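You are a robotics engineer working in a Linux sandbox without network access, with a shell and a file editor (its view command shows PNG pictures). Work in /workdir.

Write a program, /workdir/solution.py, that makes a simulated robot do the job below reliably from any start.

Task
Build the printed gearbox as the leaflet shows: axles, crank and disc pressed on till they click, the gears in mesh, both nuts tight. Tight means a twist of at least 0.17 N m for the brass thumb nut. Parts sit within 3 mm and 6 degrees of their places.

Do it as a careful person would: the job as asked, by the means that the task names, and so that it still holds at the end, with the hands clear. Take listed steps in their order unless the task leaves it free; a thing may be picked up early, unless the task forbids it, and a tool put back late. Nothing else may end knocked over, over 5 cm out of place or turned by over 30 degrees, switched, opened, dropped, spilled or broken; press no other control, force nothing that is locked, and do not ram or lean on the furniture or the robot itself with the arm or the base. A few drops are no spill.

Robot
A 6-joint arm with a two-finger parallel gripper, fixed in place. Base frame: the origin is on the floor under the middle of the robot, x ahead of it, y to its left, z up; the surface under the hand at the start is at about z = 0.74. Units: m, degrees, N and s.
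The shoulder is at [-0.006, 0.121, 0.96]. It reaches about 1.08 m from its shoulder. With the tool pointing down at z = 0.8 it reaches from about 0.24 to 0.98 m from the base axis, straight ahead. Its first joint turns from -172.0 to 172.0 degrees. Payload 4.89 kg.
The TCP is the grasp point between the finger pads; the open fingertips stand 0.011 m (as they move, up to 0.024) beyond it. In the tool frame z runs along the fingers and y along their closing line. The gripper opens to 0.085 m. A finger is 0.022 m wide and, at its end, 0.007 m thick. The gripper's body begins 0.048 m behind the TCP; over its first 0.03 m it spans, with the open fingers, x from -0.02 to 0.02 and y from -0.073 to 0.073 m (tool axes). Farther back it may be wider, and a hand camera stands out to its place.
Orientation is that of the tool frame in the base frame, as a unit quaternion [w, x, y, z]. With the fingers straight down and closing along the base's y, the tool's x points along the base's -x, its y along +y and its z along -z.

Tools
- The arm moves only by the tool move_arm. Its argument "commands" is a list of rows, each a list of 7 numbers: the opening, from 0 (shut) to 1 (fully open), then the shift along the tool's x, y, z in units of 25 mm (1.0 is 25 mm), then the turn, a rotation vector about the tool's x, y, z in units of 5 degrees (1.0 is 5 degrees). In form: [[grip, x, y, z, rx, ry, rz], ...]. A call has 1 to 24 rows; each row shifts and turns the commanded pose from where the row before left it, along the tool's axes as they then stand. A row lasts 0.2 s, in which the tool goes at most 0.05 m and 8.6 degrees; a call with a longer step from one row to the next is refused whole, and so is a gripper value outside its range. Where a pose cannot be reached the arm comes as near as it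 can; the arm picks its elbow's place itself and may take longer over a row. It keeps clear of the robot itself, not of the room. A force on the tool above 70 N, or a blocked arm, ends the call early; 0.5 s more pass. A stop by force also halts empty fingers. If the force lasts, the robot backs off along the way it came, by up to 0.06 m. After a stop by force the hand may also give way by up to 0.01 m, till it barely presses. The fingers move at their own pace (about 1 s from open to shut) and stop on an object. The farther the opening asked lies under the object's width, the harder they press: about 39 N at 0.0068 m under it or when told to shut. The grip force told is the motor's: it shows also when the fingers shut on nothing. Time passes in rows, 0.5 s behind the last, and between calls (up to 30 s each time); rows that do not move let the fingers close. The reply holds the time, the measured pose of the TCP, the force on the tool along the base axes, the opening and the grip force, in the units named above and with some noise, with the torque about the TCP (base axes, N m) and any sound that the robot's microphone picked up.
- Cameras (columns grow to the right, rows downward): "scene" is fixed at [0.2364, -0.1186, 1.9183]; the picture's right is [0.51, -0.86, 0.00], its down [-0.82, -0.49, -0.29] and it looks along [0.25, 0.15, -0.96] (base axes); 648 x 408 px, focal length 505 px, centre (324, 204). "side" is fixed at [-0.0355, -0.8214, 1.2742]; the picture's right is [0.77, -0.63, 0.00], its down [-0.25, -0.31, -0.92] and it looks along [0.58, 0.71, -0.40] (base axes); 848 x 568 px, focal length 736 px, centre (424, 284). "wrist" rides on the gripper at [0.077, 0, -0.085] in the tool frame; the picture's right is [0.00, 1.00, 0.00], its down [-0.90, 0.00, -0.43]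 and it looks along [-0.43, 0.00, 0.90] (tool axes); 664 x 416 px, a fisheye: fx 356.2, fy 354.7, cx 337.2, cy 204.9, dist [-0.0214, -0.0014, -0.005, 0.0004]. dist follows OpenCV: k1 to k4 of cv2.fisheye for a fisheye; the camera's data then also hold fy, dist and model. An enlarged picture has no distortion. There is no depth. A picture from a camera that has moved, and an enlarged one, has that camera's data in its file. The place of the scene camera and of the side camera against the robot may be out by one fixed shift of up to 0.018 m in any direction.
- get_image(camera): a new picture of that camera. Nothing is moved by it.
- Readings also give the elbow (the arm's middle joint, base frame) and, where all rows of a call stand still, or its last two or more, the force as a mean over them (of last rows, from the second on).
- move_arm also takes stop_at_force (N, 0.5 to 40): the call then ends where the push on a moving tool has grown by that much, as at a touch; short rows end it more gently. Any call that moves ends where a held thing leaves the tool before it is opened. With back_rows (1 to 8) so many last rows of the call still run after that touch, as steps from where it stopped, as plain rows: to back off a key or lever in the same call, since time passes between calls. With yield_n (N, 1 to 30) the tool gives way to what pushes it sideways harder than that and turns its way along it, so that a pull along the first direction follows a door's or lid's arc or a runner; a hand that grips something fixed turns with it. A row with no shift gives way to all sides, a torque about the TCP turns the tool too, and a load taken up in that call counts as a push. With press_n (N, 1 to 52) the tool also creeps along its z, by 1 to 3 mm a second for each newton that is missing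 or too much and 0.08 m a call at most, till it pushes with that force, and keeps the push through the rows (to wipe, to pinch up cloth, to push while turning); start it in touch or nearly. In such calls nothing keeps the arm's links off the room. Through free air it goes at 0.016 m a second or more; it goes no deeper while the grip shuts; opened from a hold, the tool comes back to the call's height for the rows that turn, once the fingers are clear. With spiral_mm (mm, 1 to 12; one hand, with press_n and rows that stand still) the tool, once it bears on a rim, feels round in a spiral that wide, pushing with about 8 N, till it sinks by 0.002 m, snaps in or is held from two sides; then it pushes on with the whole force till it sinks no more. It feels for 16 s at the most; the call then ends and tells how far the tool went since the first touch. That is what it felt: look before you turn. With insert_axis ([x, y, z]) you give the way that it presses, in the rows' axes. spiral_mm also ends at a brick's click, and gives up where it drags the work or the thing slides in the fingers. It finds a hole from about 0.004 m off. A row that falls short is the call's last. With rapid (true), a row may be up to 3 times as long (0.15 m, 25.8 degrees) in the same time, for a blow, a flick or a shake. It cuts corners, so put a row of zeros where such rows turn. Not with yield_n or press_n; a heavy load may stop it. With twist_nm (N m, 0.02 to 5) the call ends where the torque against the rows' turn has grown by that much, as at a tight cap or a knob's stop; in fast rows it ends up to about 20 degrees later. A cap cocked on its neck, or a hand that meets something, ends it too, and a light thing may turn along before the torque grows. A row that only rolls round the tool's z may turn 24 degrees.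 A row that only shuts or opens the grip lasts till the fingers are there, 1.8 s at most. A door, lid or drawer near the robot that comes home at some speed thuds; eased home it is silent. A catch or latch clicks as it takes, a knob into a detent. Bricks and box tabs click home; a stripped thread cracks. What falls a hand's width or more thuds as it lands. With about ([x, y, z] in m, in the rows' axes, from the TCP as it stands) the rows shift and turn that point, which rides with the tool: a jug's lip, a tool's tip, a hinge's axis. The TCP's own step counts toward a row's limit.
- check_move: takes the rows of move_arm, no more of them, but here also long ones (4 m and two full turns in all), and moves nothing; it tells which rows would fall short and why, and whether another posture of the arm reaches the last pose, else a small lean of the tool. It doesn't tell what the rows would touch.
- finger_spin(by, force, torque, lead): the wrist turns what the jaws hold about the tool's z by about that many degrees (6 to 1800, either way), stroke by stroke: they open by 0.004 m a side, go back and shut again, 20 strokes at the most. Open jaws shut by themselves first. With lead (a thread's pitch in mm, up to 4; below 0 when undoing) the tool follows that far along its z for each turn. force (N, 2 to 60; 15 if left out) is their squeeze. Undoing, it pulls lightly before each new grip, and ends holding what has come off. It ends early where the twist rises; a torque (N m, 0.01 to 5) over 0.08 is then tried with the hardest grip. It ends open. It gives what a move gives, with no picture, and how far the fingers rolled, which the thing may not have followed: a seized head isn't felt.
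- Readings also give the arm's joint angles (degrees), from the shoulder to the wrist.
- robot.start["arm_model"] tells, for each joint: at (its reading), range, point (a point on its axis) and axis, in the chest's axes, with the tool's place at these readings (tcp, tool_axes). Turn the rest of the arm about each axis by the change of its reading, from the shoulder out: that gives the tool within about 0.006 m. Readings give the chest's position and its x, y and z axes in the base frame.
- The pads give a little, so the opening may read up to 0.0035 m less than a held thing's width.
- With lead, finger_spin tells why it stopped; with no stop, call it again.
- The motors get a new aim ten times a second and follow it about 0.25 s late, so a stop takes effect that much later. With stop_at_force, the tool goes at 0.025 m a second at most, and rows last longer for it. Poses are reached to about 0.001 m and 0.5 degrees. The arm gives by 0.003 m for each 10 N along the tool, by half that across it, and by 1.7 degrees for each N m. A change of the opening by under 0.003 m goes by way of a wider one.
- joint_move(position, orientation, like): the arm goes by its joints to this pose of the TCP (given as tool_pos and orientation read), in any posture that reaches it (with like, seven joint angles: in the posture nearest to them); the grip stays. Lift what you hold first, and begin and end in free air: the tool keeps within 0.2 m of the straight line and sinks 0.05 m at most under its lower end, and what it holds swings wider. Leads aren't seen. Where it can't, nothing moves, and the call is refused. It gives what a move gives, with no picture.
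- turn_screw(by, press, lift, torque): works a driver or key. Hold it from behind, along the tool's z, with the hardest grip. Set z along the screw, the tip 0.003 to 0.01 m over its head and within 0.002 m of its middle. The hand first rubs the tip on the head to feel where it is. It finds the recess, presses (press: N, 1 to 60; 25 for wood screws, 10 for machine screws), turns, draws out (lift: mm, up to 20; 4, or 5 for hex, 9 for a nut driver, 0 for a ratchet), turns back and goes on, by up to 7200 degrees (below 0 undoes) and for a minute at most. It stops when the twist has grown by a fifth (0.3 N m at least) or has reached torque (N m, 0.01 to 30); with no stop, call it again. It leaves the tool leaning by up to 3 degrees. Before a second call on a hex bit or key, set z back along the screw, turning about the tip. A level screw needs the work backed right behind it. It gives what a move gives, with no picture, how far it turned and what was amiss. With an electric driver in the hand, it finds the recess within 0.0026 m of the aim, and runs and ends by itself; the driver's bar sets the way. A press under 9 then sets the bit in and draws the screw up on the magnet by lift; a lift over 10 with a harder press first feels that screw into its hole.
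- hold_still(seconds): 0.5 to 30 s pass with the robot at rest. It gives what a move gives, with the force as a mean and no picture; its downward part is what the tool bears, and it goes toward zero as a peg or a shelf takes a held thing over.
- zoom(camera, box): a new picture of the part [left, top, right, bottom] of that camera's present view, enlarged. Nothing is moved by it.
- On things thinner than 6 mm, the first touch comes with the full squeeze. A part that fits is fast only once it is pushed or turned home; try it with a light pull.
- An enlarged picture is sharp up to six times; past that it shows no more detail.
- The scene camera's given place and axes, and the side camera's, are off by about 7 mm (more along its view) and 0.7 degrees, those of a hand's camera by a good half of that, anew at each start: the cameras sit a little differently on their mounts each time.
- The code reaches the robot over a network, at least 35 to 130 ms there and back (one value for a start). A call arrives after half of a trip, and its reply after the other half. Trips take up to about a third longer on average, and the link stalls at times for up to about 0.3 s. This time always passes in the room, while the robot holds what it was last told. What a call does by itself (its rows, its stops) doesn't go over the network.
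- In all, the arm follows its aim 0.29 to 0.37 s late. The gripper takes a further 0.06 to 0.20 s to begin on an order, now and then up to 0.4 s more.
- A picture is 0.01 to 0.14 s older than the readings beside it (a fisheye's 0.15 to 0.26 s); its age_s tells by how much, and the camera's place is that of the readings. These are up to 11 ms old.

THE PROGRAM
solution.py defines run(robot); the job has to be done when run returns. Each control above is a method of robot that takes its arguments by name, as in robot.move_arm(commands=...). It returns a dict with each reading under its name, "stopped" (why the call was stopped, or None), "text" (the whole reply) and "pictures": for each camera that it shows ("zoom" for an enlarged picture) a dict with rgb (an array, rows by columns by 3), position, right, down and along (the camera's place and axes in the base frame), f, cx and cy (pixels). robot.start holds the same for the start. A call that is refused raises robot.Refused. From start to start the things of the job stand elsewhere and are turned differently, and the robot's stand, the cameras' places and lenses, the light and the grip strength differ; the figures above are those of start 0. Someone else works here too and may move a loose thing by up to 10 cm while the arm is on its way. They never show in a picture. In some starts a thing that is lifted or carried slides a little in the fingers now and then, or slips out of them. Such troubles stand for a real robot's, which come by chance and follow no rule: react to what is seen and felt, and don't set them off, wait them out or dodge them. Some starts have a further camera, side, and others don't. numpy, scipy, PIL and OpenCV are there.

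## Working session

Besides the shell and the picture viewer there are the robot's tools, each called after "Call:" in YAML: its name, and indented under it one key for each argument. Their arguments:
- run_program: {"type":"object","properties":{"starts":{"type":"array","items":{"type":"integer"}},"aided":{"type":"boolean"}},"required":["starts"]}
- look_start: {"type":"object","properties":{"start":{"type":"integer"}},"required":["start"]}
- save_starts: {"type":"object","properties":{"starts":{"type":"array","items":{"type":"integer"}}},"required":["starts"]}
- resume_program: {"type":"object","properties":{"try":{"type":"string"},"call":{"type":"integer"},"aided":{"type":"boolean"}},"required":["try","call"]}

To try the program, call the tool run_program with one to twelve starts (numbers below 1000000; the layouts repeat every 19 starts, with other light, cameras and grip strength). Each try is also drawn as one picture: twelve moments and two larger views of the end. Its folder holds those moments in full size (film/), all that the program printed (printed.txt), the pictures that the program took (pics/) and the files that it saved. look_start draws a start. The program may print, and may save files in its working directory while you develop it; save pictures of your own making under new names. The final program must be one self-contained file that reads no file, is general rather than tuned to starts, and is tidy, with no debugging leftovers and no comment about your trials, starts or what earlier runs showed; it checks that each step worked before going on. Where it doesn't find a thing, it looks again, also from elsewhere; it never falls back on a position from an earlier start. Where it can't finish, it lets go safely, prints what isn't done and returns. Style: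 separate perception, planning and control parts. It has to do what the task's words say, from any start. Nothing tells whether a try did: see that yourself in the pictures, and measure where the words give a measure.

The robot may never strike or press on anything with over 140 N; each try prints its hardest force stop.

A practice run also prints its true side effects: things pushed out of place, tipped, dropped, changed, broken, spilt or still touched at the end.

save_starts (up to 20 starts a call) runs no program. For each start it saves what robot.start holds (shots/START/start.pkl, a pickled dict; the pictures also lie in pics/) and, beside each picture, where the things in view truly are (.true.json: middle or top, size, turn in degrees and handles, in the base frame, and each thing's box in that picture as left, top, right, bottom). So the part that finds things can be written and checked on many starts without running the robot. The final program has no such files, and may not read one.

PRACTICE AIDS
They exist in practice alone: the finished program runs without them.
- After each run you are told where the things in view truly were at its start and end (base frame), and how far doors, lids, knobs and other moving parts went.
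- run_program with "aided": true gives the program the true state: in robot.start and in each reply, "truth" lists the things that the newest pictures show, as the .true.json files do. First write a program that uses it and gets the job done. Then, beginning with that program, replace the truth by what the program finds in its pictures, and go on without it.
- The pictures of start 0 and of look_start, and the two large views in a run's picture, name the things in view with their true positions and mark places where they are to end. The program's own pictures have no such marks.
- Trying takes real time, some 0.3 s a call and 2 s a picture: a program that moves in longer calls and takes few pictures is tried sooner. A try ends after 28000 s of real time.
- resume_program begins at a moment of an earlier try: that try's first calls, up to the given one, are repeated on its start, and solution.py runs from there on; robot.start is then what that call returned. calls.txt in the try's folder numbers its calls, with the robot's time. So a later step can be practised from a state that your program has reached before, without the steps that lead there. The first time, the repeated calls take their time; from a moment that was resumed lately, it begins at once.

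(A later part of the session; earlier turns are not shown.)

View /workdir/v/a.png

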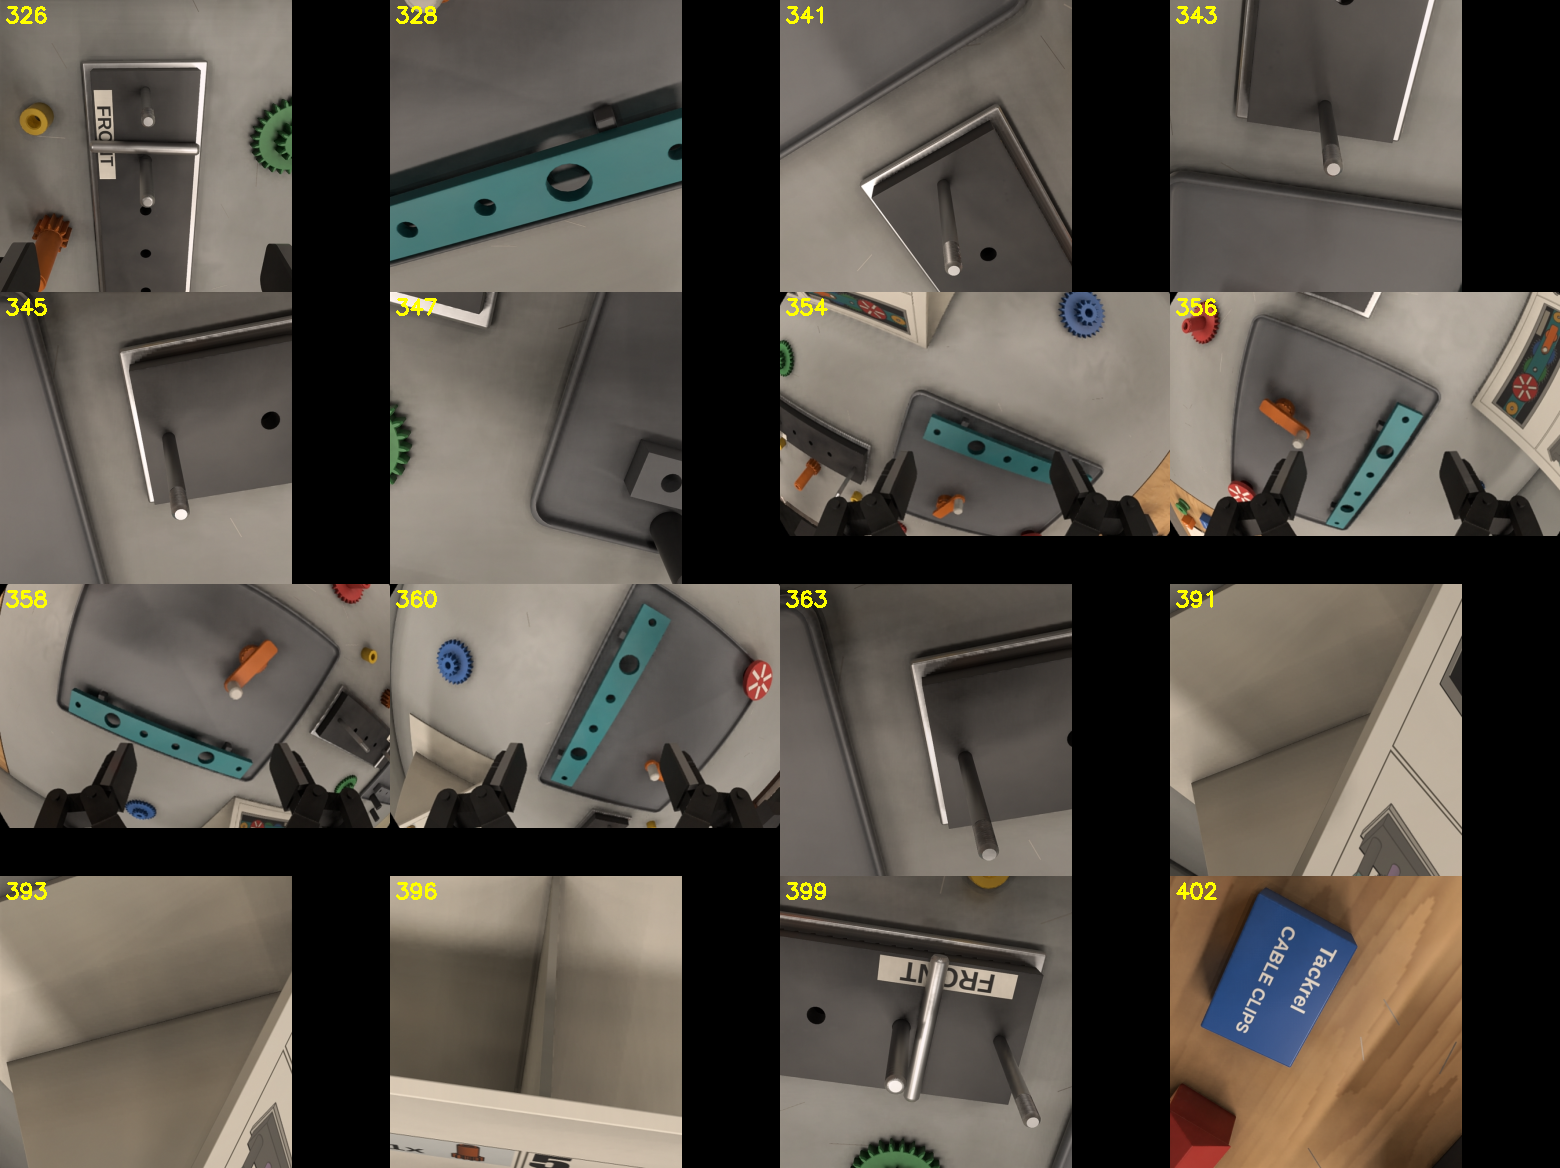

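```bash
cd /workdir && cat src/e_plan.py; cat rp.py sv.py mk.py tail_dev.py
```

```text
@dataclass
class Hold:
    """Where the pads bear on a part (mm): their distance, the stretch of its axis, and the level of the fingertips."""
    width: float
    zone: tuple
    level: float
    yaws: tuple = tuple(range(0, 360, 15))
    x: float = 0


BY_SMALL_WHEEL, BY_BIG_WHEEL = Hold(27.4, (9, 18), 10, tuple(range(15, 360, 30))), Hold(56, (0, 9), -2)
HOLDS = {AXLE: [Hold(8, (10, 70), 45)], SHORT: [Hold(18, (0, 9), 1.5)], MEDIUM: [Hold(18, (0, 18), 4)],
         LONG: [Hold(18, (0, 27), 13)], PILLAR: [Hold(18, (0, 46), 30)], NUT: [Hold(24.6, (0, 11.5), 2)],
         PINION: [Hold(17.8, (18, 66), 46)], RED: [Hold(17.8, (9, 39), 20), BY_BIG_WHEEL],
         BLUE: [BY_SMALL_WHEEL, BY_BIG_WHEEL], GREEN: [BY_SMALL_WHEEL, BY_BIG_WHEEL],
         BAR: [Hold(30, (0, 8), -2, (0, 180))], DISC: [Hold(52, (15, 24), 12)],
         CRANK: [Hold(26, (0, 15), 2, (0, 180)), Hold(12, (21, 40), 24, x=33.2)]}


@dataclass
class Step:
    """A part's place (mm): along the base, the height of its foot over the deck, and the height at which it enters."""
    model: Model
    x: float
    seat: float
    entry: float = 56
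    loose: float = 0    # how far above its seat it comes to rest before it is pressed or screwed home
    clicks: bool = False

    @property
    def place(self):
        return np.array([self.x, 0, DECK + self.seat]) * MM

    @property
    def travel(self):
        """How far the part goes down from where it enters, in metres."""
        return (self.entry - self.seat) * MM

    def __str__(self):
        return f"the {self.model.name} at x = {self.x:.0f} mm"


STEPS = [*(Step(AXLE, x, -14, 0, 2, True) for x in AXLE_X),
         Step(SHORT, AXLE_X[1], 0), Step(MEDIUM, AXLE_X[2], 0), Step(LONG, AXLE_X[3], 0),
         Step(PINION, AXLE_X[0], 0), Step(BLUE, AXLE_X[1], 9), Step(GREEN, AXLE_X[2], 18), Step(RED, AXLE_X[3], 27),
         Step(PILLAR, -STUD, 0, 68), Step(PILLAR, STUD, 0, 68), Step(MEDIUM, AXLE_X[1], 27), Step(SHORT, AXLE_X[2], 36),
         Step(BAR, 0, 46, 68), Step(NUT, -STUD, 54, 68, 6), Step(NUT, STUD, 54, 68, 6),
         Step(CRANK, AXLE_X[0], 56, 66, 5, True), Step(DISC, AXLE_X[3], 56, 66, 5, True)]
DRIVEN_BY = {BLUE: PINION, GREEN: BLUE, RED: GREEN}
TOOTH = 360 / 26
HOVER = 80 * MM      # the height over the deck at which a part is lined up
SEATED = 2.5 * MM    # how high a part may seem to be in a picture and yet be in its place
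LEANS = sorted(product(range(-50, 51, 10), range(-45, 46, 15)), key=length)    # of the shut hand: pitch and roll


@dataclass
class Grip:
    part: Thing
    pose: np.ndarray
    width: float
    opening: float
    direct: bool    # whether the part can go to its place without being set down first
    cost: float


def upright_pitch(held):
    """The lean of the tool at which the part in the hand stands upright."""
    return float(np.degrees(np.arctan2(held.pose[0, 2], -held.pose[2, 2])))


def hanging(up, gap):
    """How far the hand, with a margin for the camera, hangs under the TCP if `up` is the vertical in the tool's frame."""
    return np.maximum(-(up @ hand_model(round(gap / MM)).corners.T).min(-1), 4 * MM - (up @ HOUSING.corners.T).min(-1))


def lowest(pose, gap):
    return pose[2, 3] - hanging(pose[2, :3], gap)


def touching(point, yaw, pitch, roll):
    """The pose of the shut hand with the lowest edge of its fingertips at a point."""
    axes = hand_axes(yaw, pitch) @ rotation((roll, 0, 0))
    corners = np.array([(x, y, fingertip(0)) for x, y in product((-11 * MM, 11 * MM), (-7 * MM, 7 * MM))]) @ axes.T
    return frame(point - corners[corners[:, 2] < corners[:, 2].min() + MM].mean(0), axes=axes)


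def alike(pose, other):
    """Whether the fingers stand about the same way in two poses."""
    local = inverse(pose) @ other
    return length(local[:3, 3]) < 12 * MM and abs(local[1, 1]) > 0.9 and local[2, 2] > 0.95


def setting(held, width):
    """How best to set a part down, upright or an axle flat: the cost, the tool's lean, and its height over the table."""
    pitches = np.arange(-65, 61, 5) + upright_pitch(held) % 5
    ups = np.column_stack([np.sin(np.radians(pitches)), 0 * pitches, -np.cos(np.radians(pitches))])
    amiss = abs(abs(wrap(pitches - upright_pitch(held))) - 90 * (held.model is AXLE))
    part, hand = -(ups @ held.cloud.T).min(1), hanging(ups, width) + 1.2 * MM
    costs = amiss / 8 + np.maximum(0, hand - part) / (2 * MM) + np.maximum(0, abs(pitches) - 50) / 10
    return min(zip(costs, pitches, np.maximum(part, hand)))


class Planner:
    """Chooses grips, and the poses of the hand at a part's place, from what is known of the bench."""

    def __init__(self, kinematics, bench):
        self.kinematics, self.bench = kinematics, bench
        self.failed = []    # poses of the tool that are better not tried again

    def space(self, *extra, without=None):
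        loose = [part for part in self.bench.loose if part is not without]
        return Space(self.kinematics, self.bench.table, [*self.bench.fixed, *loose, *extra])

    def urgency(self, part):
        """The order in which to take like parts: first one that is in the way, then those seen well, the nearest first."""
        base = self.bench.base
        return base.distance(part.cloud).min() > 10 * MM, part.match < SURE, length(part.middle - base.middle)

    def reaches(self, pose, rise, slack=0):
        return all(self.kinematics.posture(shifted(pose, UP * z)).possible(slack) for z in (0, rise))

    def wanted_yaw(self, model):
        """The turn that a part should have on the base, and the period after which it is as good again."""
        if model in DRIVEN_BY:
            driver = next(part for part in self.bench.fitted if part.model is DRIVEN_BY[model])
            return TOOTH / 2 - driver.yaw * 12 / 26, TOOTH
        return 0, model.period if model in (BAR, CRANK) else 0

    def seated(self, held, step, yaw):
        """The pose of the tool, turned about so, at which the part in the hand is in its place."""
        base, (wanted, period) = self.bench.base, self.wanted_yaw(step.model)
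        pose = frame(axes=hand_axes(yaw, upright_pitch(held)))
        if period:
            pose = frame(yaw=wrap(base.yaw + wanted - held.at(pose @ held.pose).yaw, period)) @ pose
        return shifted(pose, apply(base.pose, step.place) - apply(pose, held.position))

    def seating(self, held, width, step, slack=0):
        """The best such pose, with the fingers across the base if they can be; None if there is none."""
        space, options = self.space(), []
        for turn in sorted(range(0, 360, 15), key=lambda turn: abs(wrap(turn, 180))):
            pose = self.seated(held, step, self.bench.base.yaw + turn)
            roll = abs(self.kinematics.posture(pose).roll)
            if self.reaches(pose, HOVER - step.seat * MM, slack) and roll < (140 if step.model is NUT else 163) + 4 * slack:
                floor = pose[2, 3] - fingertip(width) - 12 * MM
                room = min(space.room(pose, gap, above=floor) for gap in (width, width + 10 * MM))
                if room > -slack * MM and lowest(pose, width) > self.bench.table + 10 * MM:
                    options.append((abs(wrap(turn, 180)) / 30 + roll / 180 + max(0, 1 - room / (3 * MM)), len(options), pose))
            if options and min(options)[0] < abs(wrap(turn, 180)) / 30:
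                break
        return min(options)[2] if options else None

    def pushing(self, point, height):
        """Poses of the shut hand, straight above a point, from which it can press on it."""
        space = self.space()
        for turn in sorted(range(0, 360, 15), key=lambda turn: abs(wrap(turn - 90, 180))):
            pose = frame(point + UP * fingertip(0), axes=hand_axes(self.bench.base.yaw + turn))
            if self.reaches(pose, height) and space.room(pose, 0, above=point[2] + MM) > 2 * MM:
                yield shifted(pose, UP * height)

    def parking(self, held, width, near):
        """A pose of the tool that sets the part down on a free spot within easy reach; None if there is none."""
        _, pitch, height = setting(held, width)
        space, origin = self.space(), self.kinematics.origin
        runs = [np.arange(low + 0.1, high - 0.1, 0.02) for low, high in BENCH_TOP]
        spots = [self.bench.support(apply(self.bench.pose, (x, y, 0))) for x, y in product(*runs)]
        spots = [spot for spot in spots if 0.42 < length((spot - origin)[:2]) < 0.75]
        for spot in sorted(spots, key=lambda spot: length(spot - near)):
            others = space.points[space.points[:, 2] > spot[2] + MM]
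            if spot[2] > self.bench.table + 10 * MM or length((others - spot)[:, :2]).min() < held.model.radius + 0.04:
                continue
            for turn in sorted(range(-180, 180, 30), key=abs):
                pose = frame(UP * (spot[2] + height), axes=hand_axes(heading(spot - origin) + turn, pitch))
                pose = shifted(pose, (spot - apply(pose, held.middle)) * [1, 1, 0])
                if (self.reaches(pose, 0.08) and self.kinematics.posture(pose).stretch > 0.27
                        and all(length(pose[:3, 3] - other[:3, 3]) > 0.04 for other in self.failed)
                        and space.room(pose, width + 20 * MM, above=spot[2] + MM) > 12 * MM):
                    return pose
        return None

    def grip_options(self, part):
        """Ways to take a part with their costs, the cheapest first: hold, yaw, lean, shift across, lift and spare opening."""
        axis, options = part.pose[:3, 2], []
        for rank, hold in enumerate(HOLDS[part.model]):
            yaws = part.yaw + np.array(hold.yaws) if abs(axis[2]) > 0.96 else heading(axis) + np.array([0, 180])
            for yaw, pitch in product(yaws, (0, *(side * lean for lean in (8, 16, 24, 32, 40, 45, 50, 60) for side in (-1, 1)))):
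                askew = np.degrees(np.arccos(np.clip(-hand_axes(yaw, pitch)[:, 2] @ axis, -1, 1)))
                cost = 3 * rank + askew / 10 + max(0, abs(pitch) - 45) / 5 + (2 if pitch else 0)
                options += [(cost + abs(shift) / 5 + lift / 4 + (14 - spare) / 8, hold, yaw, pitch, shift * MM, lift * MM, spare * MM)
                            for shift, lift, spare in product((0, -4, 4, -8, 8), (0, 2, 4.5, 8), (14, 7))]
        return sorted(options, key=lambda option: option[0])

    def grip(self, part, step):
        """The best grip on a part for a step, from either end if that is all the same; None if there is none."""
        around = self.space(without=part)
        around.keep_near(part.middle, 0.4)
        ends = [part, part.reversed()] if part.model in REVERSIBLE and tilt(part.pose) > 45 else [part]
        return min(filter(None, (self.best_grip(end, step, around) for end in ends)), key=lambda grip: grip.cost, default=None)

    def best_grip(self, part, step, around):
        ground = min(self.bench.support(part.middle)[2], part.footing[2])
        itself, best, least = Space(self.kinematics, ground, [part]), None, np.inf
        for cost, hold, yaw, pitch, shift, lift, spare in self.grip_options(part):
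            if cost >= least:
                break
            width, axes = hold.width * MM, hand_axes(yaw, pitch)
            first, last = max(hold.level, hold.zone[0]), hold.zone[1]
            pinch = apply(part.pose, np.array([hold.x, 0, (first + last) / 2]) * MM)
            pose = frame(pinch + axes @ (shift, 0, ((first + last) / 2 - hold.level) * MM - fingertip(width)), axes=axes)
            pose = shifted(pose, UP * (lift + max(0, ground + 1.2 * MM - lowest(pose, width))))
            held = part.at(inverse(pose) @ part.pose)
            line = apply(held.pose, [(hold.x * MM, 0, z * MM) for z in np.arange(hold.zone[0] + 0.5, hold.zone[1])])
            contact = ((abs(line[:, 0]) < 9.5 * MM) & (line[:, 2] < fingertip(width)) & (line[:, 2] > -0.015)).sum()
            cost += 2 * max(0, 1 - contact / (last - first)) + 4 * sum(alike(pose, other) for other in self.failed)
            if contact < 3 or cost >= least or not self.reaches(pose, part.model.height + 0.02):
                continue
            plain = hold is HOLDS[part.model][0] and abs(upright_pitch(held)) < 3 and not (shift and part.model is NUT)
            direct, detour = plain or part.model in (AXLE, BAR), (12 if part.model is AXLE else 3) + setting(held, width)[0]
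            if not direct and cost + detour >= least:
                continue
            room = min(around.room(pose, gap, above=ground + MM) for gap in (width + spare, width + 2 * MM))
            cost += max(0, 7 - room / MM) / 2 + abs(self.kinematics.posture(pose).roll) / 400
            if room < 0.6 * MM or cost >= least or itself.room(pose, width + 3 * MM, above=ground) < 0.2 * MM:
                continue
            way_out = min(around.room(shifted(pose, UP * z), width + spare) for z in (0.03, 0.06, 0.09))
            cost += max(0, 10 - way_out / MM) / 2 + 15 * (way_out < min(room, 4 * MM) - MM)
            direct = direct and self.seating(held, width, step) is not None
            cost += 0 if direct else detour
            if cost < least:
                best, least = Grip(part, pose, width, width + spare, direct, cost), cost
        return best

    def remoteness(self, point):
        """How far a point lies outside the ring in which the hand works with ease."""
        return max(0.0, abs(length((point - self.kinematics.origin)[:2]) - 0.58) - 0.26)

    def ways_out(self, part, space):
        """Headings and distances by which a part can be moved into the open without meeting anything, the best first."""
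        foot, ways = part.footing, []
        others = space.points[space.points[:, 2] > foot[2] + MM]
        for yaw, far in product(range(0, 360, 15), (0.015, 0.03, 0.06)):
            way = direction(yaw) * far
            gaps = [part.at(shifted(part.pose, way * share)).distance(others).min(initial=0.06) for share in np.linspace(0, 1, 9)]
            gain = self.remoteness(foot) - self.remoteness(foot + way)
            if min(gaps) > min(gaps[0], 2 * MM) - MM and gain >= 0 and self.bench.holds(foot + 2 * way):
                ways.append((-gain / 2 - gaps[-1] - far / 4, yaw, far))
        return [(yaw, far) for _, yaw, far in sorted(ways)]

    def passes(self, pose, way, space, margin):
        """Whether the shut hand can go from a pose along a way with so much room."""
        poses = (shifted(pose, way * share) for share in np.linspace(1, 0, int(length(way) / (8 * MM)) + 2))
        return all(self.reaches(other, 0.02) and space.room(other, 0) > margin for other in poses)

    def behind(self, part, yaw, space):
        """Poses in which the shut fingertips stand just behind a part that is to move with a heading, the plainest first."""
        around, way, hand, poses = frame(part.footing, yaw), direction(yaw), hand_model(0), []
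        cloud = part.cloud
        (back, right, _), (_, left, top) = (extreme(apply(inverse(around), cloud), axis=0) for extreme in (np.min, np.max))
        for aside, (pitch, roll), turn in product((0, 0.55 * left, 0.55 * right), LEANS[::2], (0, 180, 90, -90)):
            pose = touching(apply(around, (back - 0.03, aside, min(top / 3, 6 * MM))), yaw + turn, pitch, roll)
            if lowest(pose, 0) > self.bench.table + MM and self.reaches(shifted(pose, way * 0.03), 0):
                for _ in range(4):
                    pose = shifted(pose, way * (hand.distance(apply(inverse(pose), cloud)).min() - 3 * MM))
                if space.room(pose, 0) > 1.5 * MM:
                    poses.append(pose)
        return poses

    def shoving(self, part):
        """A pose of the shut hand behind a part, a shift that pushes the part into the open, and how much of it is idle."""
        space, whole = self.space(without=part), self.space()
        space.keep_near(part.middle, 0.4)
        poses = lru_cache(lambda yaw: self.behind(part, yaw, space))
        for (yaw, far), margin in product(self.ways_out(part, space), (3.5 * MM, 1.5 * MM)):
            for pose, run_up in product(poses(yaw), (0, 0.02)):
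                start, way = shifted(pose, -direction(yaw) * run_up), direction(yaw) * (run_up + 3 * MM + far)
                if (not any(alike(start, other) for other in self.failed)
                        and self.passes(start, way, space, margin) and self.passes(start, UP * 0.08, whole, margin / 2)):
                    return start, way, run_up + 3 * MM
        return None

    def dragging(self, part):
        """A pose in which the shut fingertips bear on a part, and a shift that draws it into the open; None if there is none."""
        space, foot, cloud, options = self.space(without=part), part.footing, part.cloud, []
        space.keep_near(foot, 0.4)
        apart = length((cloud - foot)[:, :2])
        top = np.r_[foot[:2], cloud[apart < apart.min() + 4 * MM, 2].max()]
        for yaw, (pitch, roll) in product(range(0, 360, 15), LEANS):
            pose = touching(top, yaw, pitch, roll)
            if self.reaches(pose, 0.02) and space.room(pose, 0) > 2 * MM:
                options.append((np.hypot(pitch, roll) / 10 - min(space.room(pose, 0) / MM, 8), len(options), pose))
        for (yaw, far), (_, _, pose) in product(self.ways_out(part, space), sorted(options)[:40]):
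            if self.passes(pose, direction(yaw) * far, space, 2 * MM):
                return pose, direction(yaw) * far
        return None
from show import *
def replay(run, ns, at=None):
    """views ns of a run and the bench as known at picture `at`"""
    L=LOG(run); P=L['pics']; b=L['bench']; B=Bench(b['pose']); B.leaflet=Thing(LEAFLET,b['leaflet']); B.trays=[Thing(m,p) for m,p in zip((AXLE_TRAY,BAR_TRAY),b['trays'])]
    e=P[at] if at is not None else next(e for e in P[ns[-1]:] if e['blockers'])
    bl=e['blockers']; B.base=Thing(BASE,bl[3][1]); B.fitted=[Thing(MODELS[n],inverse(B.base.pose)@p) for n,p in bl[4:]]
    B.loose=[Thing(MODELS[n],p,m) for n,p,m in (e if at is not None else P[ns[-1]]).get('loose',[])]
    return [mk2(dict(P[n],mount=P[-1]['mount'])) for n in ns],B
def lst(r): return '; '.join(f"{p.model.name} {(p.middle * 1000).round()} {p.match:.2f}" + (' t%d' % tilt(p.pose) if tilt(p.pose) > 5 else '') for p in r)
def kin(k): return Kinematics(pickle.load(open(f'shots/{k%19}/start.pkl','rb')))
from dev import *
import sys,time
G=load(*[os.path.basename(f)[:-3] for f in sorted(glob.glob('/workdir/src/[a-e]*.py'))]); globals().update(G)
MODELS={m.name:m for m in G.values() if isinstance(m,Model)}
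def logof(k): return pickle.load(open(glob.glob(f'/workdir/runs/01[01]_start{k}/log.pkl')[0],'rb'))
def mk(e,mount=np.eye(4)):
    S=e['stated']; v=View(dict(rgb=e['rgb'],right=S[:3,0],down=S[:3,1],along=S[:3,2],position=S[:3,3],f=e['focal'][0],fy=e['focal'][1],cx=e['centre'][0]+.5,cy=e['centre'][1]+.5,dist=e.get('dist')),mount)
    v.blockers=[Thing(hand_model(round(e['gap']/MM)),S@inverse(CAMERA_ON_TOOL))]; return v
def truth(k):
    T={}
    for g in glob.glob(f'/workdir/shots/{k}/pics/*.true.json'):
        d=json.load(open(g)); d=d if isinstance(d,list) else d.get('things',d)
        for t in d: T[(t['name'],tuple(t['centre']))]=t
    return list(T.values())
import sys,glob
s=''.join(open(f).read() for f in sorted(glob.glob('/workdir/src/*.py')))
for f in sys.argv[1:]: s+=open(f).read()
compile(s,'solution.py','exec'); open('/workdir/solution.py','w').write(s); print(s.count('\n'),'lines')


# ---- development logging
import pickle as _pk, time as _time, traceback as _tb, builtins as _bi
np.set_printoptions(suppress=True, linewidth=220, precision=4)
_out = open('trace.txt', 'w'); _pics = []; _S = {}
def _log(*a):
    _bi.print(f"{_S.get('t', 0):7.1f}", *a, file=_out, flush=True)
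def print(*a):
    _bi.print(f"{_S.get('t', 0):.0f}", *a); _log('!!', *a)
def _fmt(t):
    if t is None: return 'None'
    return f"{t.model.name} {(t.position * 1000).round(1)} yaw {t.yaw:.1f} tilt {tilt(t.pose):.1f} m {t.match:.2f}"
_read = Arm.read
def _read2(self, reply):
    _read(self, reply); _S['t'] = reply['time']; _S['arm'] = self
    extra = [l for l in reply['text'].split('\n') if l and not l.startswith(('time', 'tool_pos', 'orientation', 'ft_force', 'moment', 'finger_', 'joint', 'elbow', 'chest', 'stopped', 'mean force', 'truth'))]
    import sys
    f = sys._getframe(1); names = []
    while f and len(names) < 3:
        if f.f_code.co_name not in ('follow', 'move', 'shift', '_w', '<listcomp>', '<lambda>'): names.append(f.f_code.co_name)
        f = f.f_back
    h = ''
    if self.held is not None and 'bench' in _S: h = 'held@' + str((apply(inverse(_S['bench'].base.pose), self.load.position) * 1000 - [0, 0, DECK]).round(1))
    _log('  ', '<'.join(names[:2]), (self.pose[:3, 3] * 1000).round(1), h, 'F', reply['ft_force'], 'Mz', reply['moment'][2], 'gap', reply['finger_gap'], reply['finger_force'], str(extra)[:200] if extra else '', (reply['stopped'] or '')[:130])
    return reply
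Arm.read = _read2
_view = Arm.view
def _view2(self, centre=None, radius=0.0):
    import sys
    v = _view(self, centre, radius); f = sys._getframe(1); names = []
    while f and len(names) < 2:
        if f.f_code.co_name not in ('view', '_w', '<listcomp>', '<lambda>'): names.append(f.f_code.co_name)
        f = f.f_back
    v.entry = dict(n=len(_pics), t=_S['t'], tag='<'.join(names), step=_S.get('step'), jpg=cv2.imencode('.jpg', v.rgb, [1, 96, cv2.IMWRITE_JPEG_SAMPLING_FACTOR, cv2.IMWRITE_JPEG_SAMPLING_FACTOR_444])[1], stated=v.stated, focal=v.focal, centre=v.centre, dist=v.fisheye, gap=self.gap, mount=self.mount, things=[],
                   blockers=[(b.model.name, b.pose) for b in (_S['bench'].fixed if 'bench' in _S and _S['bench'].base else [])], loose=[(b.model.name, b.pose, b.match) for b in (_S['bench'].loose if 'bench' in _S else [])], held=self.held and (self.held.model.name, self.held.pose))
    _pics.append(v.entry); _log('   pic', v.entry['n'], v.entry['tag']); _S['view'] = v
    return v
Arm.view = _view2
def _note(t):
    if t is not None and 'view' in _S: _S['view'].entry['things'].append((t.model.name, t.pose, t.match))
def _wrap(owner, name, after):
    old = getattr(owner, name) if owner else globals()[name]
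    def _w(*a, **k):
        t0 = _time.process_time(); r = old(*a, **k); after(r, _time.process_time() - t0, *a); return r
    if owner: setattr(owner, name, _w)
    else: globals()[name] = _w
def _a(r, dt, views, model, tip, point):
    if views[-1].fisheye is None: _note(r); _log(' fit', _fmt(r))
_wrap(None, 'fit_part', _a)
def _a(r, dt, views, part, *a):
    _note(r)
    if views[0].fisheye is None or r.match < 0.4: _log(' refit', _fmt(r), 'moved', ((r.position - part.position) * 1000).round(1))
_wrap(None, 'refit', _a)
def _a(r, dt, view, part, tool, *more):
    _note(r); d = (inverse(tool) @ r.pose)[:3, 3] - (inverse(tool) @ part.pose)[:3, 3]
    _log(' in hand', 'SWING' if len(more) > 2 else '', r.model.name, 'SLID' if length(d) > .0007 else '', 'moved', (d * 1000).round(1), 'tilt %.1f m %.2f (was %.2f)' % (tilt(r.pose), r.match, part.match))
_wrap(None, 'fit_in_hand', _a)
def _a(r, dt, view, model, base, place, span):
    _note(r); _log(' on pin', model.name, ((apply(inverse(base.pose), r.position) - place) * 1000).round(1), 'yaw %.1f m %.2f' % (wrap(r.yaw - base.yaw), r.match))
_wrap(None, 'fit_on_pin', _a)
def _a(r, dt, self, view): _note(self.base); _log(' base', r, _fmt(self.base))
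_wrap(Bench, 'follow_base', _a)
def _a(r, dt, self, base): _S['bench'] = self.bench; _log('calibrated', r, (self.arm.mount[:3, 3] * 1000).round(1), self.bench.base and _fmt(self.bench.base))
_wrap(Scout, 'calibrate', _a)
def _lst(r): return '; '.join(f"{p.model.name} {(p.middle * 1000).round()} {p.match:.2f}" + (' t%d' % tilt(p.pose) if tilt(p.pose) > 5 else '') for p in r)
def _a(r, dt, self, views): _log('resting %.0fs' % dt, _lst(r))
_wrap(Bench, 'resting_parts', _a)
def _a(r, dt, self, views): _log('stray %.0fs' % dt, _lst(r))
_wrap(Bench, 'stray_parts', _a)
def _a(r, dt, self, views):
    if r: _log('ABSENT', (np.array(r) * 1000).round().tolist(), [m.name for m in self.missing])
_wrap(Bench, 'drop_absent', _a)
def _a(r, dt, self, views, model, point, *g):
    if views[-1].fisheye is None: _note(r); _log(' anyhow %.0fs' % dt, _fmt(r))
_wrap(Bench, 'fit_anyhow', _a)
def _a(r, dt, self, part): _log(' dragging %.0fs' % dt, r and (round(180 - tilt(r[0])), r[1]))
_wrap(Planner, 'dragging', _a)
def _a(r, dt, self, part): _log(' shoving %.0fs' % dt, (apply(inverse(self.bench.base.pose), part.middle) * 1000).round(), r and (round(180 - tilt(r[0])), r[1], r[2]))
_wrap(Planner, 'shoving', _a)
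def _a(r, dt, self, part, step): _log(' grip %.0fs' % dt, r and f"pitch {180 - tilt(r.pose):.0f} yaw {heading(r.pose[:3, 1]) - 90:.0f} held {((inverse(r.pose) @ r.part.pose)[:3, 3] * 1000).round(1)} w {r.width:.3f} o {r.opening:.3f} direct {r.direct} cost {r.cost:.1f}")
_wrap(Planner, 'grip', _a)
_carry = Builder.carry_out
def _carry2(self, step):
    _S['step'] = STEPS.index(step); _log('=====', _S['step'], step); return _carry(self, step)
Builder.carry_out = _carry2
_run = run
def run(robot):
    try: _run(robot)
    except Exception: print(_tb.format_exc()[-1500:])
    b = _S.get('bench')
    _pk.dump(dict(pics=_pics, bench=b and dict(pose=b.pose, leaflet=b.leaflet.pose, trays=[t.pose for t in b.trays])), open('log.pkl', 'wb')); _out.close()
```

```bash
cd /workdir && cat src/f_ctl.py; cat dev.py; cat runs/023_start79/pics/264_wrist.json
```

```text
# ======================================================================== control

GIVE = 0.3 * MM    # how far the arm gives along the tool for each newton


class Mishap(Exception):
    """Something went amiss that another attempt may mend."""


class Impasse(Exception):
    """The work cannot go on."""


class Arm:
    """The robot's calls in terms of poses."""

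    def __init__(self, robot):
        self.robot = robot
        self.kinematics = Kinematics(robot.start)
        self.lens = robot.start["pictures"].get("wrist") or robot.get_image(camera="wrist")["pictures"]["wrist"]
        self.bias = apply(View(self.lens).stated, inverse(CAMERA_ON_TOOL)[:3, 3]) - robot.start["tool_pos"]
        self.mount = np.eye(4)
        self.held = None        # the part in the hand, in the tool's frame
        self.width = 0.0        # of that part, between the pads
        self.lost_at = None     # where a part last slipped out
        self.clicked = False    # whether a click was heard since this was last cleared
        self.popped = False     # likewise, whether something was heard to come out of its catch
        self.read(robot.start)
        self.lose_track()
        self.opening = min(self.gap, WIDEST)

    @property
    def load(self):
        return self.held.at(self.pose @ self.held.pose)

    def read(self, reply):
        w, x, y, z = reply["orientation"]
        self.pose = frame(reply["tool_pos"] + self.bias, axes=Rotation.from_quat([x, y, z, w]).as_matrix())
        self.gap, self.squeeze = reply["finger_gap"], reply["finger_force"]
        self.force, self.reply = np.array(reply["ft_force"]), reply
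        self.clicked = self.clicked or bool(re.search("heard:.*(snap|click)", reply["text"]))
        self.popped = self.popped or bool(re.search("heard:.*pop", reply["text"]))
        return reply

    @property
    def fell_short(self):
        return "out of reach" in self.reply["text"]

    def send(self, rows, **options):
        """Runs rows, and tells why they were stopped if they were."""
        try:
            return self.read(self.robot.move_arm(commands=rows, **options))["stopped"]
        except self.robot.Refused as refusal:
            raise Mishap(f"a move was refused: {refusal}") from refusal

    def follow(self, poses, still=1, **options):
        """Runs through the poses; tells whether the arm got through without a stop."""
        grip = float(np.clip(self.opening / WIDEST, 0, 1))
        poses = [*poses] + [poses[-1] if poses else self.aim] * still
        for first in range(0, len(poses), 24):
            path = [self.aim, *poses[first:first + 24]]
            steps = [inverse(before) @ after for before, after in zip(path, path[1:])]
            rows = [[grip, *(step[:3, 3] / 0.025).tolist(), *(rotation_vector(step) / 5).tolist()] for step in steps]
            stopped = self.send(rows, **options)
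            if not (stopped or options or self.fell_short) and length(self.pose[:3, 3] - path[-1][:3, 3]) > 3 * MM:
                stopped = self.send([[grip] + [0] * 6] * 4)
            self.track(path, stopped, "press_n" in options)
            if self.held and self.gap < self.width - 5 * MM:
                self.lost_at, self.held = self.load.middle, None
                raise Mishap("it slipped out of the fingers")
            if stopped or self.fell_short:
                return not stopped
        return True

    def track(self, path, stopped, pressed):
        """Keeps up with the commanded pose, from which the next rows will start."""
        here = self.pose[:3, 3]
        strides = length(np.diff([pose[:3, 3] for pose in path], axis=0))
        self.aim = path[-1]
        self.doubt += (0.003 * strides.sum()) ** 2
        if stopped and "on the row's line" in stopped:
            row = min(int(re.search(r"row (\d+)", stopped).group(1)), len(path) - 1)
            before, line = path[row - 1], path[row][:3, 3] - path[row - 1][:3, 3]
            self.aim = shifted(before, line * ((here - before[:3, 3]) @ line) / (line @ line + 1e-12))
        elif stopped or self.fell_short:
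            self.lose_track()
        elif pressed:
            self.aim = shifted(self.aim, UP * (here[2] - self.aim[2, 3] - self.force[2] * GIVE))
            self.doubt += (0.5 * MM) ** 2
        elif strides.sum() > 2 * MM and length(self.force) < 2:
            scatter = (0.5 * MM if strides.max() < 6 * MM else 1.4 * MM) ** 2
            gain = self.doubt / (self.doubt + scatter)
            self.aim = shifted(self.aim, gain * (here - self.aim[:3, 3]))
            self.aim = turned(self.aim, 0.3 * rotation_vector(self.pose @ inverse(self.aim)), self.aim[:3, 3])
            self.doubt *= 1 - gain

    def lose_track(self):
        self.aim, self.doubt = self.pose, MM ** 2

    def move(self, goal, step=45 * MM, **options):
        return self.follow(self.kinematics.blend(self.aim, goal, step), **options)

    def shift(self, offset, **options):
        return self.move(shifted(self.aim, offset), **options)

    def set_fingers(self, opening, **options):
        self.opening = opening
        self.follow([], **options)

    def spin(self, **options):
        self.read(self.robot.finger_spin(**options))
        self.opening = self.gap
        self.lose_track()

    def view(self, centre=None, radius=0.0):
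        """A picture from the hand camera: all that it sees, or an enlarged part around a point."""
        if centre is None:
            picture = self.robot.get_image(camera="wrist")["pictures"]["wrist"]
        else:
            whole = View(self.lens)
            whole.stated = self.pose @ CAMERA_ON_TOOL
            whole.remount(self.mount)
            half = np.clip(radius / whole.pixel(centre), 56, whole.size[1] / 2)
            middle = np.clip(whole.project(centre), half, whole.size - half)
            box = np.r_[middle - half, middle + half].round().astype(int).tolist()
            picture = self.robot.zoom(camera="wrist", box=box)["pictures"]["zoom"]
        view = View(picture, self.mount)
        self.pose = view.stated @ inverse(CAMERA_ON_TOOL)
        view.blockers.append(Thing(hand_model(round(self.gap / MM)), self.pose))
        return view
import pickle, glob, cv2, numpy as np, os, json
from mont import mont
np.set_printoptions(suppress=True,linewidth=200,precision=4)
def text(*names): return ''.join(open(f'/workdir/src/{n}.py').read() for n in names)
def load(*names):
    import sys, types
    m=types.ModuleType('sol'); sys.modules['sol']=m
    exec(compile(text(*names),'all','exec'),m.__dict__); return {k:v for k,v in m.__dict__.items() if not k.startswith('__')}
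def overlay(view,things,crop=None,size=640):
    im=view.rgb[:,:,::-1].copy()
    E=[view.edges(t) for t in things]
    px=np.vstack([e[1] for e in E]+[np.zeros((0,2))]); w=np.concatenate([e[3] for e in E]+[[]])
    lo=np.zeros(2); k=1.0
    if crop and len(px):
        c=(px.min(0)+px.max(0))/2; h=np.ptp(px,axis=0).max()/2*crop; lo=c-h; k=size/(2*h)
        im=cv2.warpAffine(im,np.array([[k,0,-lo[0]*k],[0,k,-lo[1]*k]]),(size,size),flags=cv2.INTER_CUBIC)
    for p,ww in zip((px-lo)*k,w): cv2.circle(im,(int(p[0]*16),int(p[1]*16)),14,(0,255,0) if ww>.5 else (255,255,0),-1,cv2.LINE_AA,4)
    return im
{"position": [0.5583, 0.0518, 1.0817], "right": [-0.1009, 0.9949, -0.0027], "down": [0.8981, 0.0922, 0.4301], "along": [0.4282, 0.041, -0.9028], "f": 356.2, "cx": 337.2, "cy": 204.9, "fy": 354.7, "dist": [-0.0214, -0.0014, -0.005, 0.0004], "model": "fisheye", "age_s": 0.208}
```

```bash
cd /workdir && cat src/b_geom.py; cat tail_drop.py tail_drop2.py cfg.py
```

```text
# ======================================================================== geometry

def rotation(vector):
    """Matrix of a rotation vector given in degrees."""
    return cv2.Rodrigues(np.radians(np.asarray(vector, float)))[0]


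def rotation_vector(matrix):
    return Rotation.from_matrix(matrix[:3, :3]).as_rotvec(degrees=True)


def frame(position=(0, 0, 0), yaw=0.0, axes=None):
    pose = np.eye(4)
    pose[:3, :3] = rotation(UP * yaw) if axes is None else axes
    pose[:3, 3] = position
    return pose


def inverse(pose):
    return frame(-pose[:3, :3].T @ pose[:3, 3], axes=pose[:3, :3].T)


def apply(pose, points):
    return np.asarray(points, float) @ pose[:3, :3].T + pose[:3, 3]


def shifted(pose, offset):
    return frame(offset) @ pose


def turned(pose, vector, centre):
    """The pose turned by a rotation vector about a point."""
    turn = rotation(vector)
    return frame(centre - turn @ centre, axes=turn) @ pose


def heading(vector):
    return float(np.degrees(np.arctan2(vector[1], vector[0])))


def direction(yaw):
    return np.array([np.cos(np.radians(yaw)), np.sin(np.radians(yaw)), 0.0])


def wrap(angle, period=360.0):
    return (angle + period / 2) % period - period / 2


def tilt(pose):
    """Angle between the z axis of a pose and the vertical."""
    return float(np.degrees(np.arccos(np.clip(pose[2, 2], -1, 1))))


def length(vector):
    return np.linalg.norm(vector, axis=-1)


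class Solid:
    """An upright prism between two heights; it is given in millimetres."""

    def __init__(self, half, low, high, centre=(0, 0), round_=False, bevels=(0, 0)):
        self.half, self.centre = np.array(half) * MM, np.array(centre) * MM
        self.low, self.high, self.round, self.bevels = low * MM, high * MM, round_, np.array(bevels) * MM

    def moved(self, offset):
        (x, y, z), (low, high) = offset / MM, np.array([self.low, self.high]) / MM
        return Solid(self.half / MM, low + z, high + z, self.centre / MM + (x, y), self.round, self.bevels / MM)

    def outline(self):
        """Points along the rim and their outward normals."""
        if self.round:
            angle = np.linspace(0, 2 * np.pi, int(np.clip(self.half[0] * 5000, 24, 72)), False)
            normals = np.stack([np.cos(angle), np.sin(angle)], 1)
            return self.centre + normals * self.half, normals
        points, normals = [], []
        for normal in np.array([[1, 0], [0, 1], [-1, 0], [0, -1]]):
            along = normal[::-1] * self.half
            run = np.linspace(-0.88, 0.88, int(np.clip(length(along) * 700, 4, 50)))
            points.append(self.centre + normal * self.half + run[:, None] * along)
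            normals.append(np.tile(normal, (len(run), 1)))
        return np.vstack(points), np.vstack(normals).astype(float)

    def distance(self, points):
        """Horizontal distance of points from the footprint, negative inside it."""
        offset = points[..., :2] - self.centre
        if self.round:
            return length(offset) - self.half[0]
        outside = abs(offset) - self.half
        return length(np.maximum(outside, 0)) + np.minimum(outside.max(-1), 0)

    @cached_property
    def shell(self):
        """A few points whose hull is about the solid."""
        rim = np.array([(1, 1), (1, -1), (-1, -1), (-1, 1)]) * self.half
        if self.round:
            rim = np.array([direction(angle)[:2] for angle in range(0, 360, 20)]) * length(self.outline()[0] - self.centre).mean()
        return np.vstack([np.column_stack([rim + self.centre, np.full(len(rim), z)]) for z in (self.low, self.high)])

    def surface(self, spacing):
        """Points that cover the walls and both faces."""
        runs = [np.linspace(-half, half, int(2 * half / spacing) + 2) for half in self.half]
        face = np.stack(np.meshgrid(*runs), -1).reshape(-1, 2)
        if self.round:
            radius = self.half[0] - self.distance(self.centre + self.half * [1, 0])
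            rim = np.array([direction(a)[:2] for a in np.linspace(0, 360, int(7 * radius / spacing) + 5, False)]) * radius
            face = np.vstack([face[length(face) < radius], rim])
        else:
            rim = face[(abs(face) == self.half).any(1)]
        levels = np.linspace(self.low, self.high, int((self.high - self.low) / spacing) + 2)
        layers = [(face if z in (self.low, self.high) else rim, z) for z in levels]
        return np.vstack([np.column_stack([layer + self.centre, np.full(len(layer), z)]) for layer, z in layers])

    def hides(self, points, eye, skin=0.3 * MM):
        """Which of the lines from the points to the eye pass through the solid."""
        start = (points - (*self.centre, (self.low + self.high) / 2)).T.copy()
        ray = (eye - points + 1e-12).T.copy()
        half = np.array([[*self.half, (self.high - self.low) / 2]]).T - skin
        first, second = (-half - start) / ray, (half - start) / ray
        enter, leave = np.minimum(first, second).max(0), np.maximum(first, second).min(0)
        if self.round:
            square = ray[0] ** 2 + ray[1] ** 2
            nearest = -(start[0] * ray[0] + start[1] * ray[1]) / square
            spread = nearest ** 2 - (start[0] ** 2 + start[1] ** 2 - half[0] ** 2) / square
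            chord = np.sqrt(np.maximum(spread, 0))
            enter, leave = np.maximum(enter, nearest - chord), np.minimum(leave, nearest + chord)
        return np.maximum(enter, 0) < np.minimum(leave, 1)


def cylinder(radius, low=0, high=0, centre=(0, 0), bevels=(0, 0)):
    return Solid((radius, radius), low, high, centre, True, bevels)


def block(half_x, half_y, low=0, high=0, centre=(0, 0)):
    return Solid((half_x, half_y), low, high, centre)


class Cog(Solid):
    """A toothed wheel of module 2 with a tooth on the x axis."""

    def __init__(self, teeth, low, high):
        super().__init__((teeth - 2.5,) * 2, low, high, round_=True, bevels=(1.5, 1.5))
        self.teeth = teeth

    def outline(self):
        root = self.half[0] / MM
        flank = [(root + 1.5, 1.45, 0.1, 1), (root + 3.3, 0.9, 0.3, 0.95)]
        tooth = np.array(flank + [(x, -y, nx, -ny) for x, y, nx, ny in flank] + [(root + 4.4, 0, 1, 0)])
        turns = [rotation(UP * 360 / self.teeth * k)[:2, :2].T for k in range(self.teeth)]
        return np.vstack([tooth[:, :2] @ t for t in turns]) * MM, np.vstack([tooth[:, 2:] @ t for t in turns])

    def distance(self, points):
        return super().distance(points) - 4.5 * MM


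@dataclass(eq=False)
class Model:
    """The shape of a thing: solids, and outlines (holes, prints) marked on their faces."""
    name: str
    colour: str
    solids: list
    marks: list = field(default_factory=list)    # (solid, height in mm, +1 on an upper face or -1 on a lower one)
    period: float = 0.0                          # the turn after which it looks the same; 0 if it is round
    tips: tuple = ()                             # how far it may have tipped when it does not stand upright

    @cached_property
    def height(self):
        return max(solid.high for solid in self.solids)

    @cached_property
    def radius(self):
        return max(length(solid.outline()[0]).max() for solid in self.solids)

    @cached_property
    def cloud(self):
        return np.vstack([solid.surface(4 * MM if solid.half.min() < 30 * MM else 10 * MM) for solid in self.solids])

    @cached_property
    def corners(self):
        return np.array([(*(solid.centre + solid.half * (x, y)), z) for solid in self.solids
                         for x, y, z in product((-1, 1), (-1, 1), (solid.low, solid.high))])

    @cached_property
    def box(self):
        low, high = self.corners.min(0) / MM, self.corners.max(0) / MM
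        return block(*(high - low)[:2] / 2, low[2], high[2], (high + low)[:2] / 2)

    def distance(self, points):
        """Distance of points from the model, negative inside it."""
        nearest = np.full(len(points), np.inf)
        for solid in self.solids:
            across, upward = solid.distance(points), np.maximum(solid.low - points[:, 2], points[:, 2] - solid.high)
            outside = np.hypot(np.maximum(across, 0), np.maximum(upward, 0))
            nearest = np.minimum(nearest, outside + np.minimum(np.maximum(across, upward), 0))
        return nearest

    @cached_property
    def rims(self):
        """All rims as rows of: point, outward normal, facing, and whether a wall starts there."""
        rims = [(s, z, facing, 1) for s in self.solids
                for z, facing in ((s.low + s.bevels[0], -1), (s.high - s.bevels[1], 1))]
        rims += [(s, z * MM, facing, 0) for s, z, facing in self.marks]
        rows = []
        for solid, z, facing, walled in rims:
            points, normals = solid.outline()
            one = np.ones((len(points), 1))
            rows.append(np.hstack([points, one * z, normals, one * 0, one * facing, one * walled]))
        return np.vstack(rows)

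    def edges(self, eye):
        """Points, tangents and weights of the edges that face an eye given in the model's frame."""
        points, normals, facing, walled = self.rims[:, :3], self.rims[:, 3:6], self.rims[:, 6], self.rims[:, 7] > 0
        face = (eye[2] - points[:, 2]) * facing > 0
        wall = (((eye - points) * normals).sum(1) > 0) & walled
        shown = face | wall
        found = [(points[shown], np.cross(UP, normals[shown]), np.where(face & wall, 0.3, 1.0)[shown])]
        for solid in self.solids:
            away = eye[:2] - solid.centre
            if solid.round and not isinstance(solid, Cog) and length(away) > 1.5 * solid.half[0]:
                spread = np.degrees(np.arccos(solid.half[0] / length(away)))
                count = int((solid.high - solid.low) * min(1.0, length(away) / abs(eye[2] - solid.high)) / (1.5 * MM))
                heights = np.linspace(solid.low, solid.high, count + 2)[1:-1]
                for side in (-spread, spread):
                    foot = np.r_[solid.centre, 0] + direction(heading(away) + side) * solid.half[0]
                    found.append((foot + heights[:, None] * UP, np.tile(UP, (count, 1)), np.ones(count)))
        return [np.concatenate(column) for column in zip(*found)]


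@dataclass(eq=False)
class Thing:
    """A model at a pose."""
    model: Model
    pose: np.ndarray
    match: float = 0.0

    @property
    def position(self):
        return self.pose[:3, 3]

    @property
    def middle(self):
        return apply(self.pose, UP * self.model.height / 2)

    @property
    def yaw(self):
        return heading(self.pose[:3, 1]) - 90

    @property
    def cloud(self):
        return apply(self.pose, self.model.cloud)

    @property
    def tip(self):
        """The nearest of the ways in which it can rest."""
        return min((0, *self.model.tips), key=lambda tip: abs(tip - tilt(self.pose)))

    @property
    def footing(self):
        return np.r_[self.cloud[:, :2].mean(0), self.cloud[:, 2].min()]

    def at(self, pose):
        return Thing(self.model, pose, self.match)

    def reversed(self):
        """The thing turned end over end."""
        return self.at(turned(self.pose, self.pose[:3, 0] * 180, self.middle))

    def distance(self, points):
        return self.model.distance(apply(inverse(self.pose), np.atleast_2d(points)))

    def hides(self, points, eye):
        back = inverse(self.pose)
        points, eye = apply(back, points), apply(back, eye)
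        hidden = self.model.box.hides(points, eye)
        if hidden.any():
            hidden[hidden] = np.any([solid.hides(points[hidden], eye) for solid in self.model.solids], axis=0)
        return hidden


# ---- induced drops (development only)
import sys as _sys, zlib as _z
class _Dropper:
    def __init__(self, robot):
        self._r = robot; self.rng = np.random.default_rng(_z.crc32(robot.start['pictures']['wrist']['rgb'].tobytes())); self.count = Counter(); _S['rng'] = self.rng
    def __getattr__(self, n): return getattr(self._r, n)
    def get_image(self, **k):
        r = self._r.get_image(**k); self.truth(r); return r
    def zoom(self, **k):
        r = self._r.zoom(**k); self.truth(r); return r
    def truth(self, r):
        try: self.truth2(r)
        except Exception as e: _log('truth error', repr(e), str(r.get('truth'))[:300])
    def truth2(self, r):
        if _S.get('dropped') == _S.get('step', -1) and r.get('truth'):
            T = r['truth']; T = T if isinstance(T, list) else T.get('things', T); key = STEPS[_S['step']].model.name.split()[0]
            if isinstance(T, dict): T = [t for v in T.values() for t in (v['things'] if isinstance(v, dict) else v)]
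            txt = '; '.join(f"{np.array(t['centre']) * 1000} t{t.get('tilt')} y{t.get('yaw')}" for t in T if key in t['name'].split() and ('pillar' in t['name']) == (key == 'pillar'))
            if txt and txt != _S.get('truthtxt'): _S['truthtxt'] = txt; _log('   TRUTH', txt)
    def move_arm(self, commands, **k):
        if _S.get('t', 0) > CAP and not _S.get('capped'): _S['capped'] = 1; raise Impasse('time cap')
        f = _sys._getframe(1); names = []
        while f: names.append(f.f_code.co_name); f = f.f_back
        arm, st = _S.get('arm'), _S.get('step')
        if arm and arm.held and 'travel' in names and 'line_up' in names and len(commands) > 8 and not self.count[st]:
            self.count[st] += 1
            if self.rng.random() < DROP(st):
                n = int(self.rng.integers(1, len(commands) - 1)); o = (arm.gap + 0.008) / WIDEST
                rows = commands[:n] + [[o, *r[1:]] for r in commands[n:n + 3]]
                self._r.move_arm(commands=rows)
                r = dict(self._r.move_arm(commands=[[0, 0, 0, 0, 0, 0, 0]] * 3)); r['stopped'] = 'stopped in row 1: the held thing left the tool'
                _S['dropped'] = st; print('INDUCED DROP', STEPS[st].model.name, f'row {n} of {len(commands)}'); return r
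        return self._r.move_arm(commands=commands, **k)
def _tighten(self, step):
    self.arm.held = None; self.arm.spin(by=360, lead=1.0, torque=0.2); globals()['SEATED'] = 8 * MM
if SKIP_NUT: Builder.tighten = _tighten
_run0 = _run
def _run(robot): _run0(_Dropper(robot))


# ---- induced drops (development only)
import sys as _sys, zlib as _z
class _Dropper:
    def __init__(self, robot):
        self._r = robot; self.rng = np.random.default_rng(_z.crc32(robot.start['pictures']['wrist']['rgb'].tobytes())); self.count = Counter(); _S['rng'] = self.rng
    def __getattr__(self, n): return getattr(self._r, n)
    def get_image(self, **k):
        r = self._r.get_image(**k); self.truth(r); return r
    def zoom(self, **k):
        r = self._r.zoom(**k); self.truth(r); return r
    def truth(self, r):
        try: self.truth2(r)
        except Exception as e: _log('truth error', repr(e), str(r.get('truth'))[:300])
    def truth2(self, r):
        if _S.get('dropped') == _S.get('step', -1) and r.get('truth'):
            T = r['truth']; T = T if isinstance(T, list) else T.get('things', T); key = STEPS[_S['step']].model.name.split()[0]
            if isinstance(T, dict): T = [t for v in T.values() for t in (v['things'] if isinstance(v, dict) else v)]
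            txt = '; '.join(f"{np.array(t['centre']) * 1000} t{t.get('tilt')} y{t.get('yaw')}" for t in T if key in t['name'].split() and ('pillar' in t['name']) == (key == 'pillar'))
            if txt and txt != _S.get('truthtxt'): _S['truthtxt'] = txt; _log('   TRUTH', txt)
    def move_arm(self, commands, **k):
        if _S.get('t', 0) > CAP and not _S.get('capped'): _S['capped'] = 1; raise Impasse('time cap')
        return self._r.move_arm(commands=commands, **k)
def _tighten(self, step):
    self.arm.held = None; self.arm.spin(by=360, lead=1.0, torque=0.2); globals()['SEATED'] = 8 * MM
if SKIP_NUT: Builder.tighten = _tighten
_run0 = _run
def _run(robot): _run0(_Dropper(robot))
_sight = Builder.sight
def _sight2(self, step):
    st, rng, arm = _S['step'], _S['rng'], self.arm
    if _S.get('tried') != st:
        _S['tried'] = st
        if rng.random() < DROP(st):
            far = rng.uniform(0, 3) if rng.random() < 0.45 else rng.uniform(5, 40)
            arm.shift(direction(rng.uniform(0, 360)) * far * MM + UP * rng.uniform(0, 12) * MM, still=2)
            arm.robot.move_arm(commands=[[(arm.gap + 0.008) / WIDEST, 0, 0, 0, 0, 0, 0]] * 3)
            _S['dropped'] = st; print('INDUCED DROP', step.model.name, f'{far:.0f} mm aside')
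            arm.follow([], still=4)
    return _sight(self, step)
Builder.sight = _sight2

CAP = 2300; SKIP_NUT = True
def DROP(step):
    if 'first' not in _S: _S['first'] = int(_S['rng'].choice([0, 4, 7, 8, 11, 13, 15]))
    return 0.9 if step >= _S['first'] else 0
```

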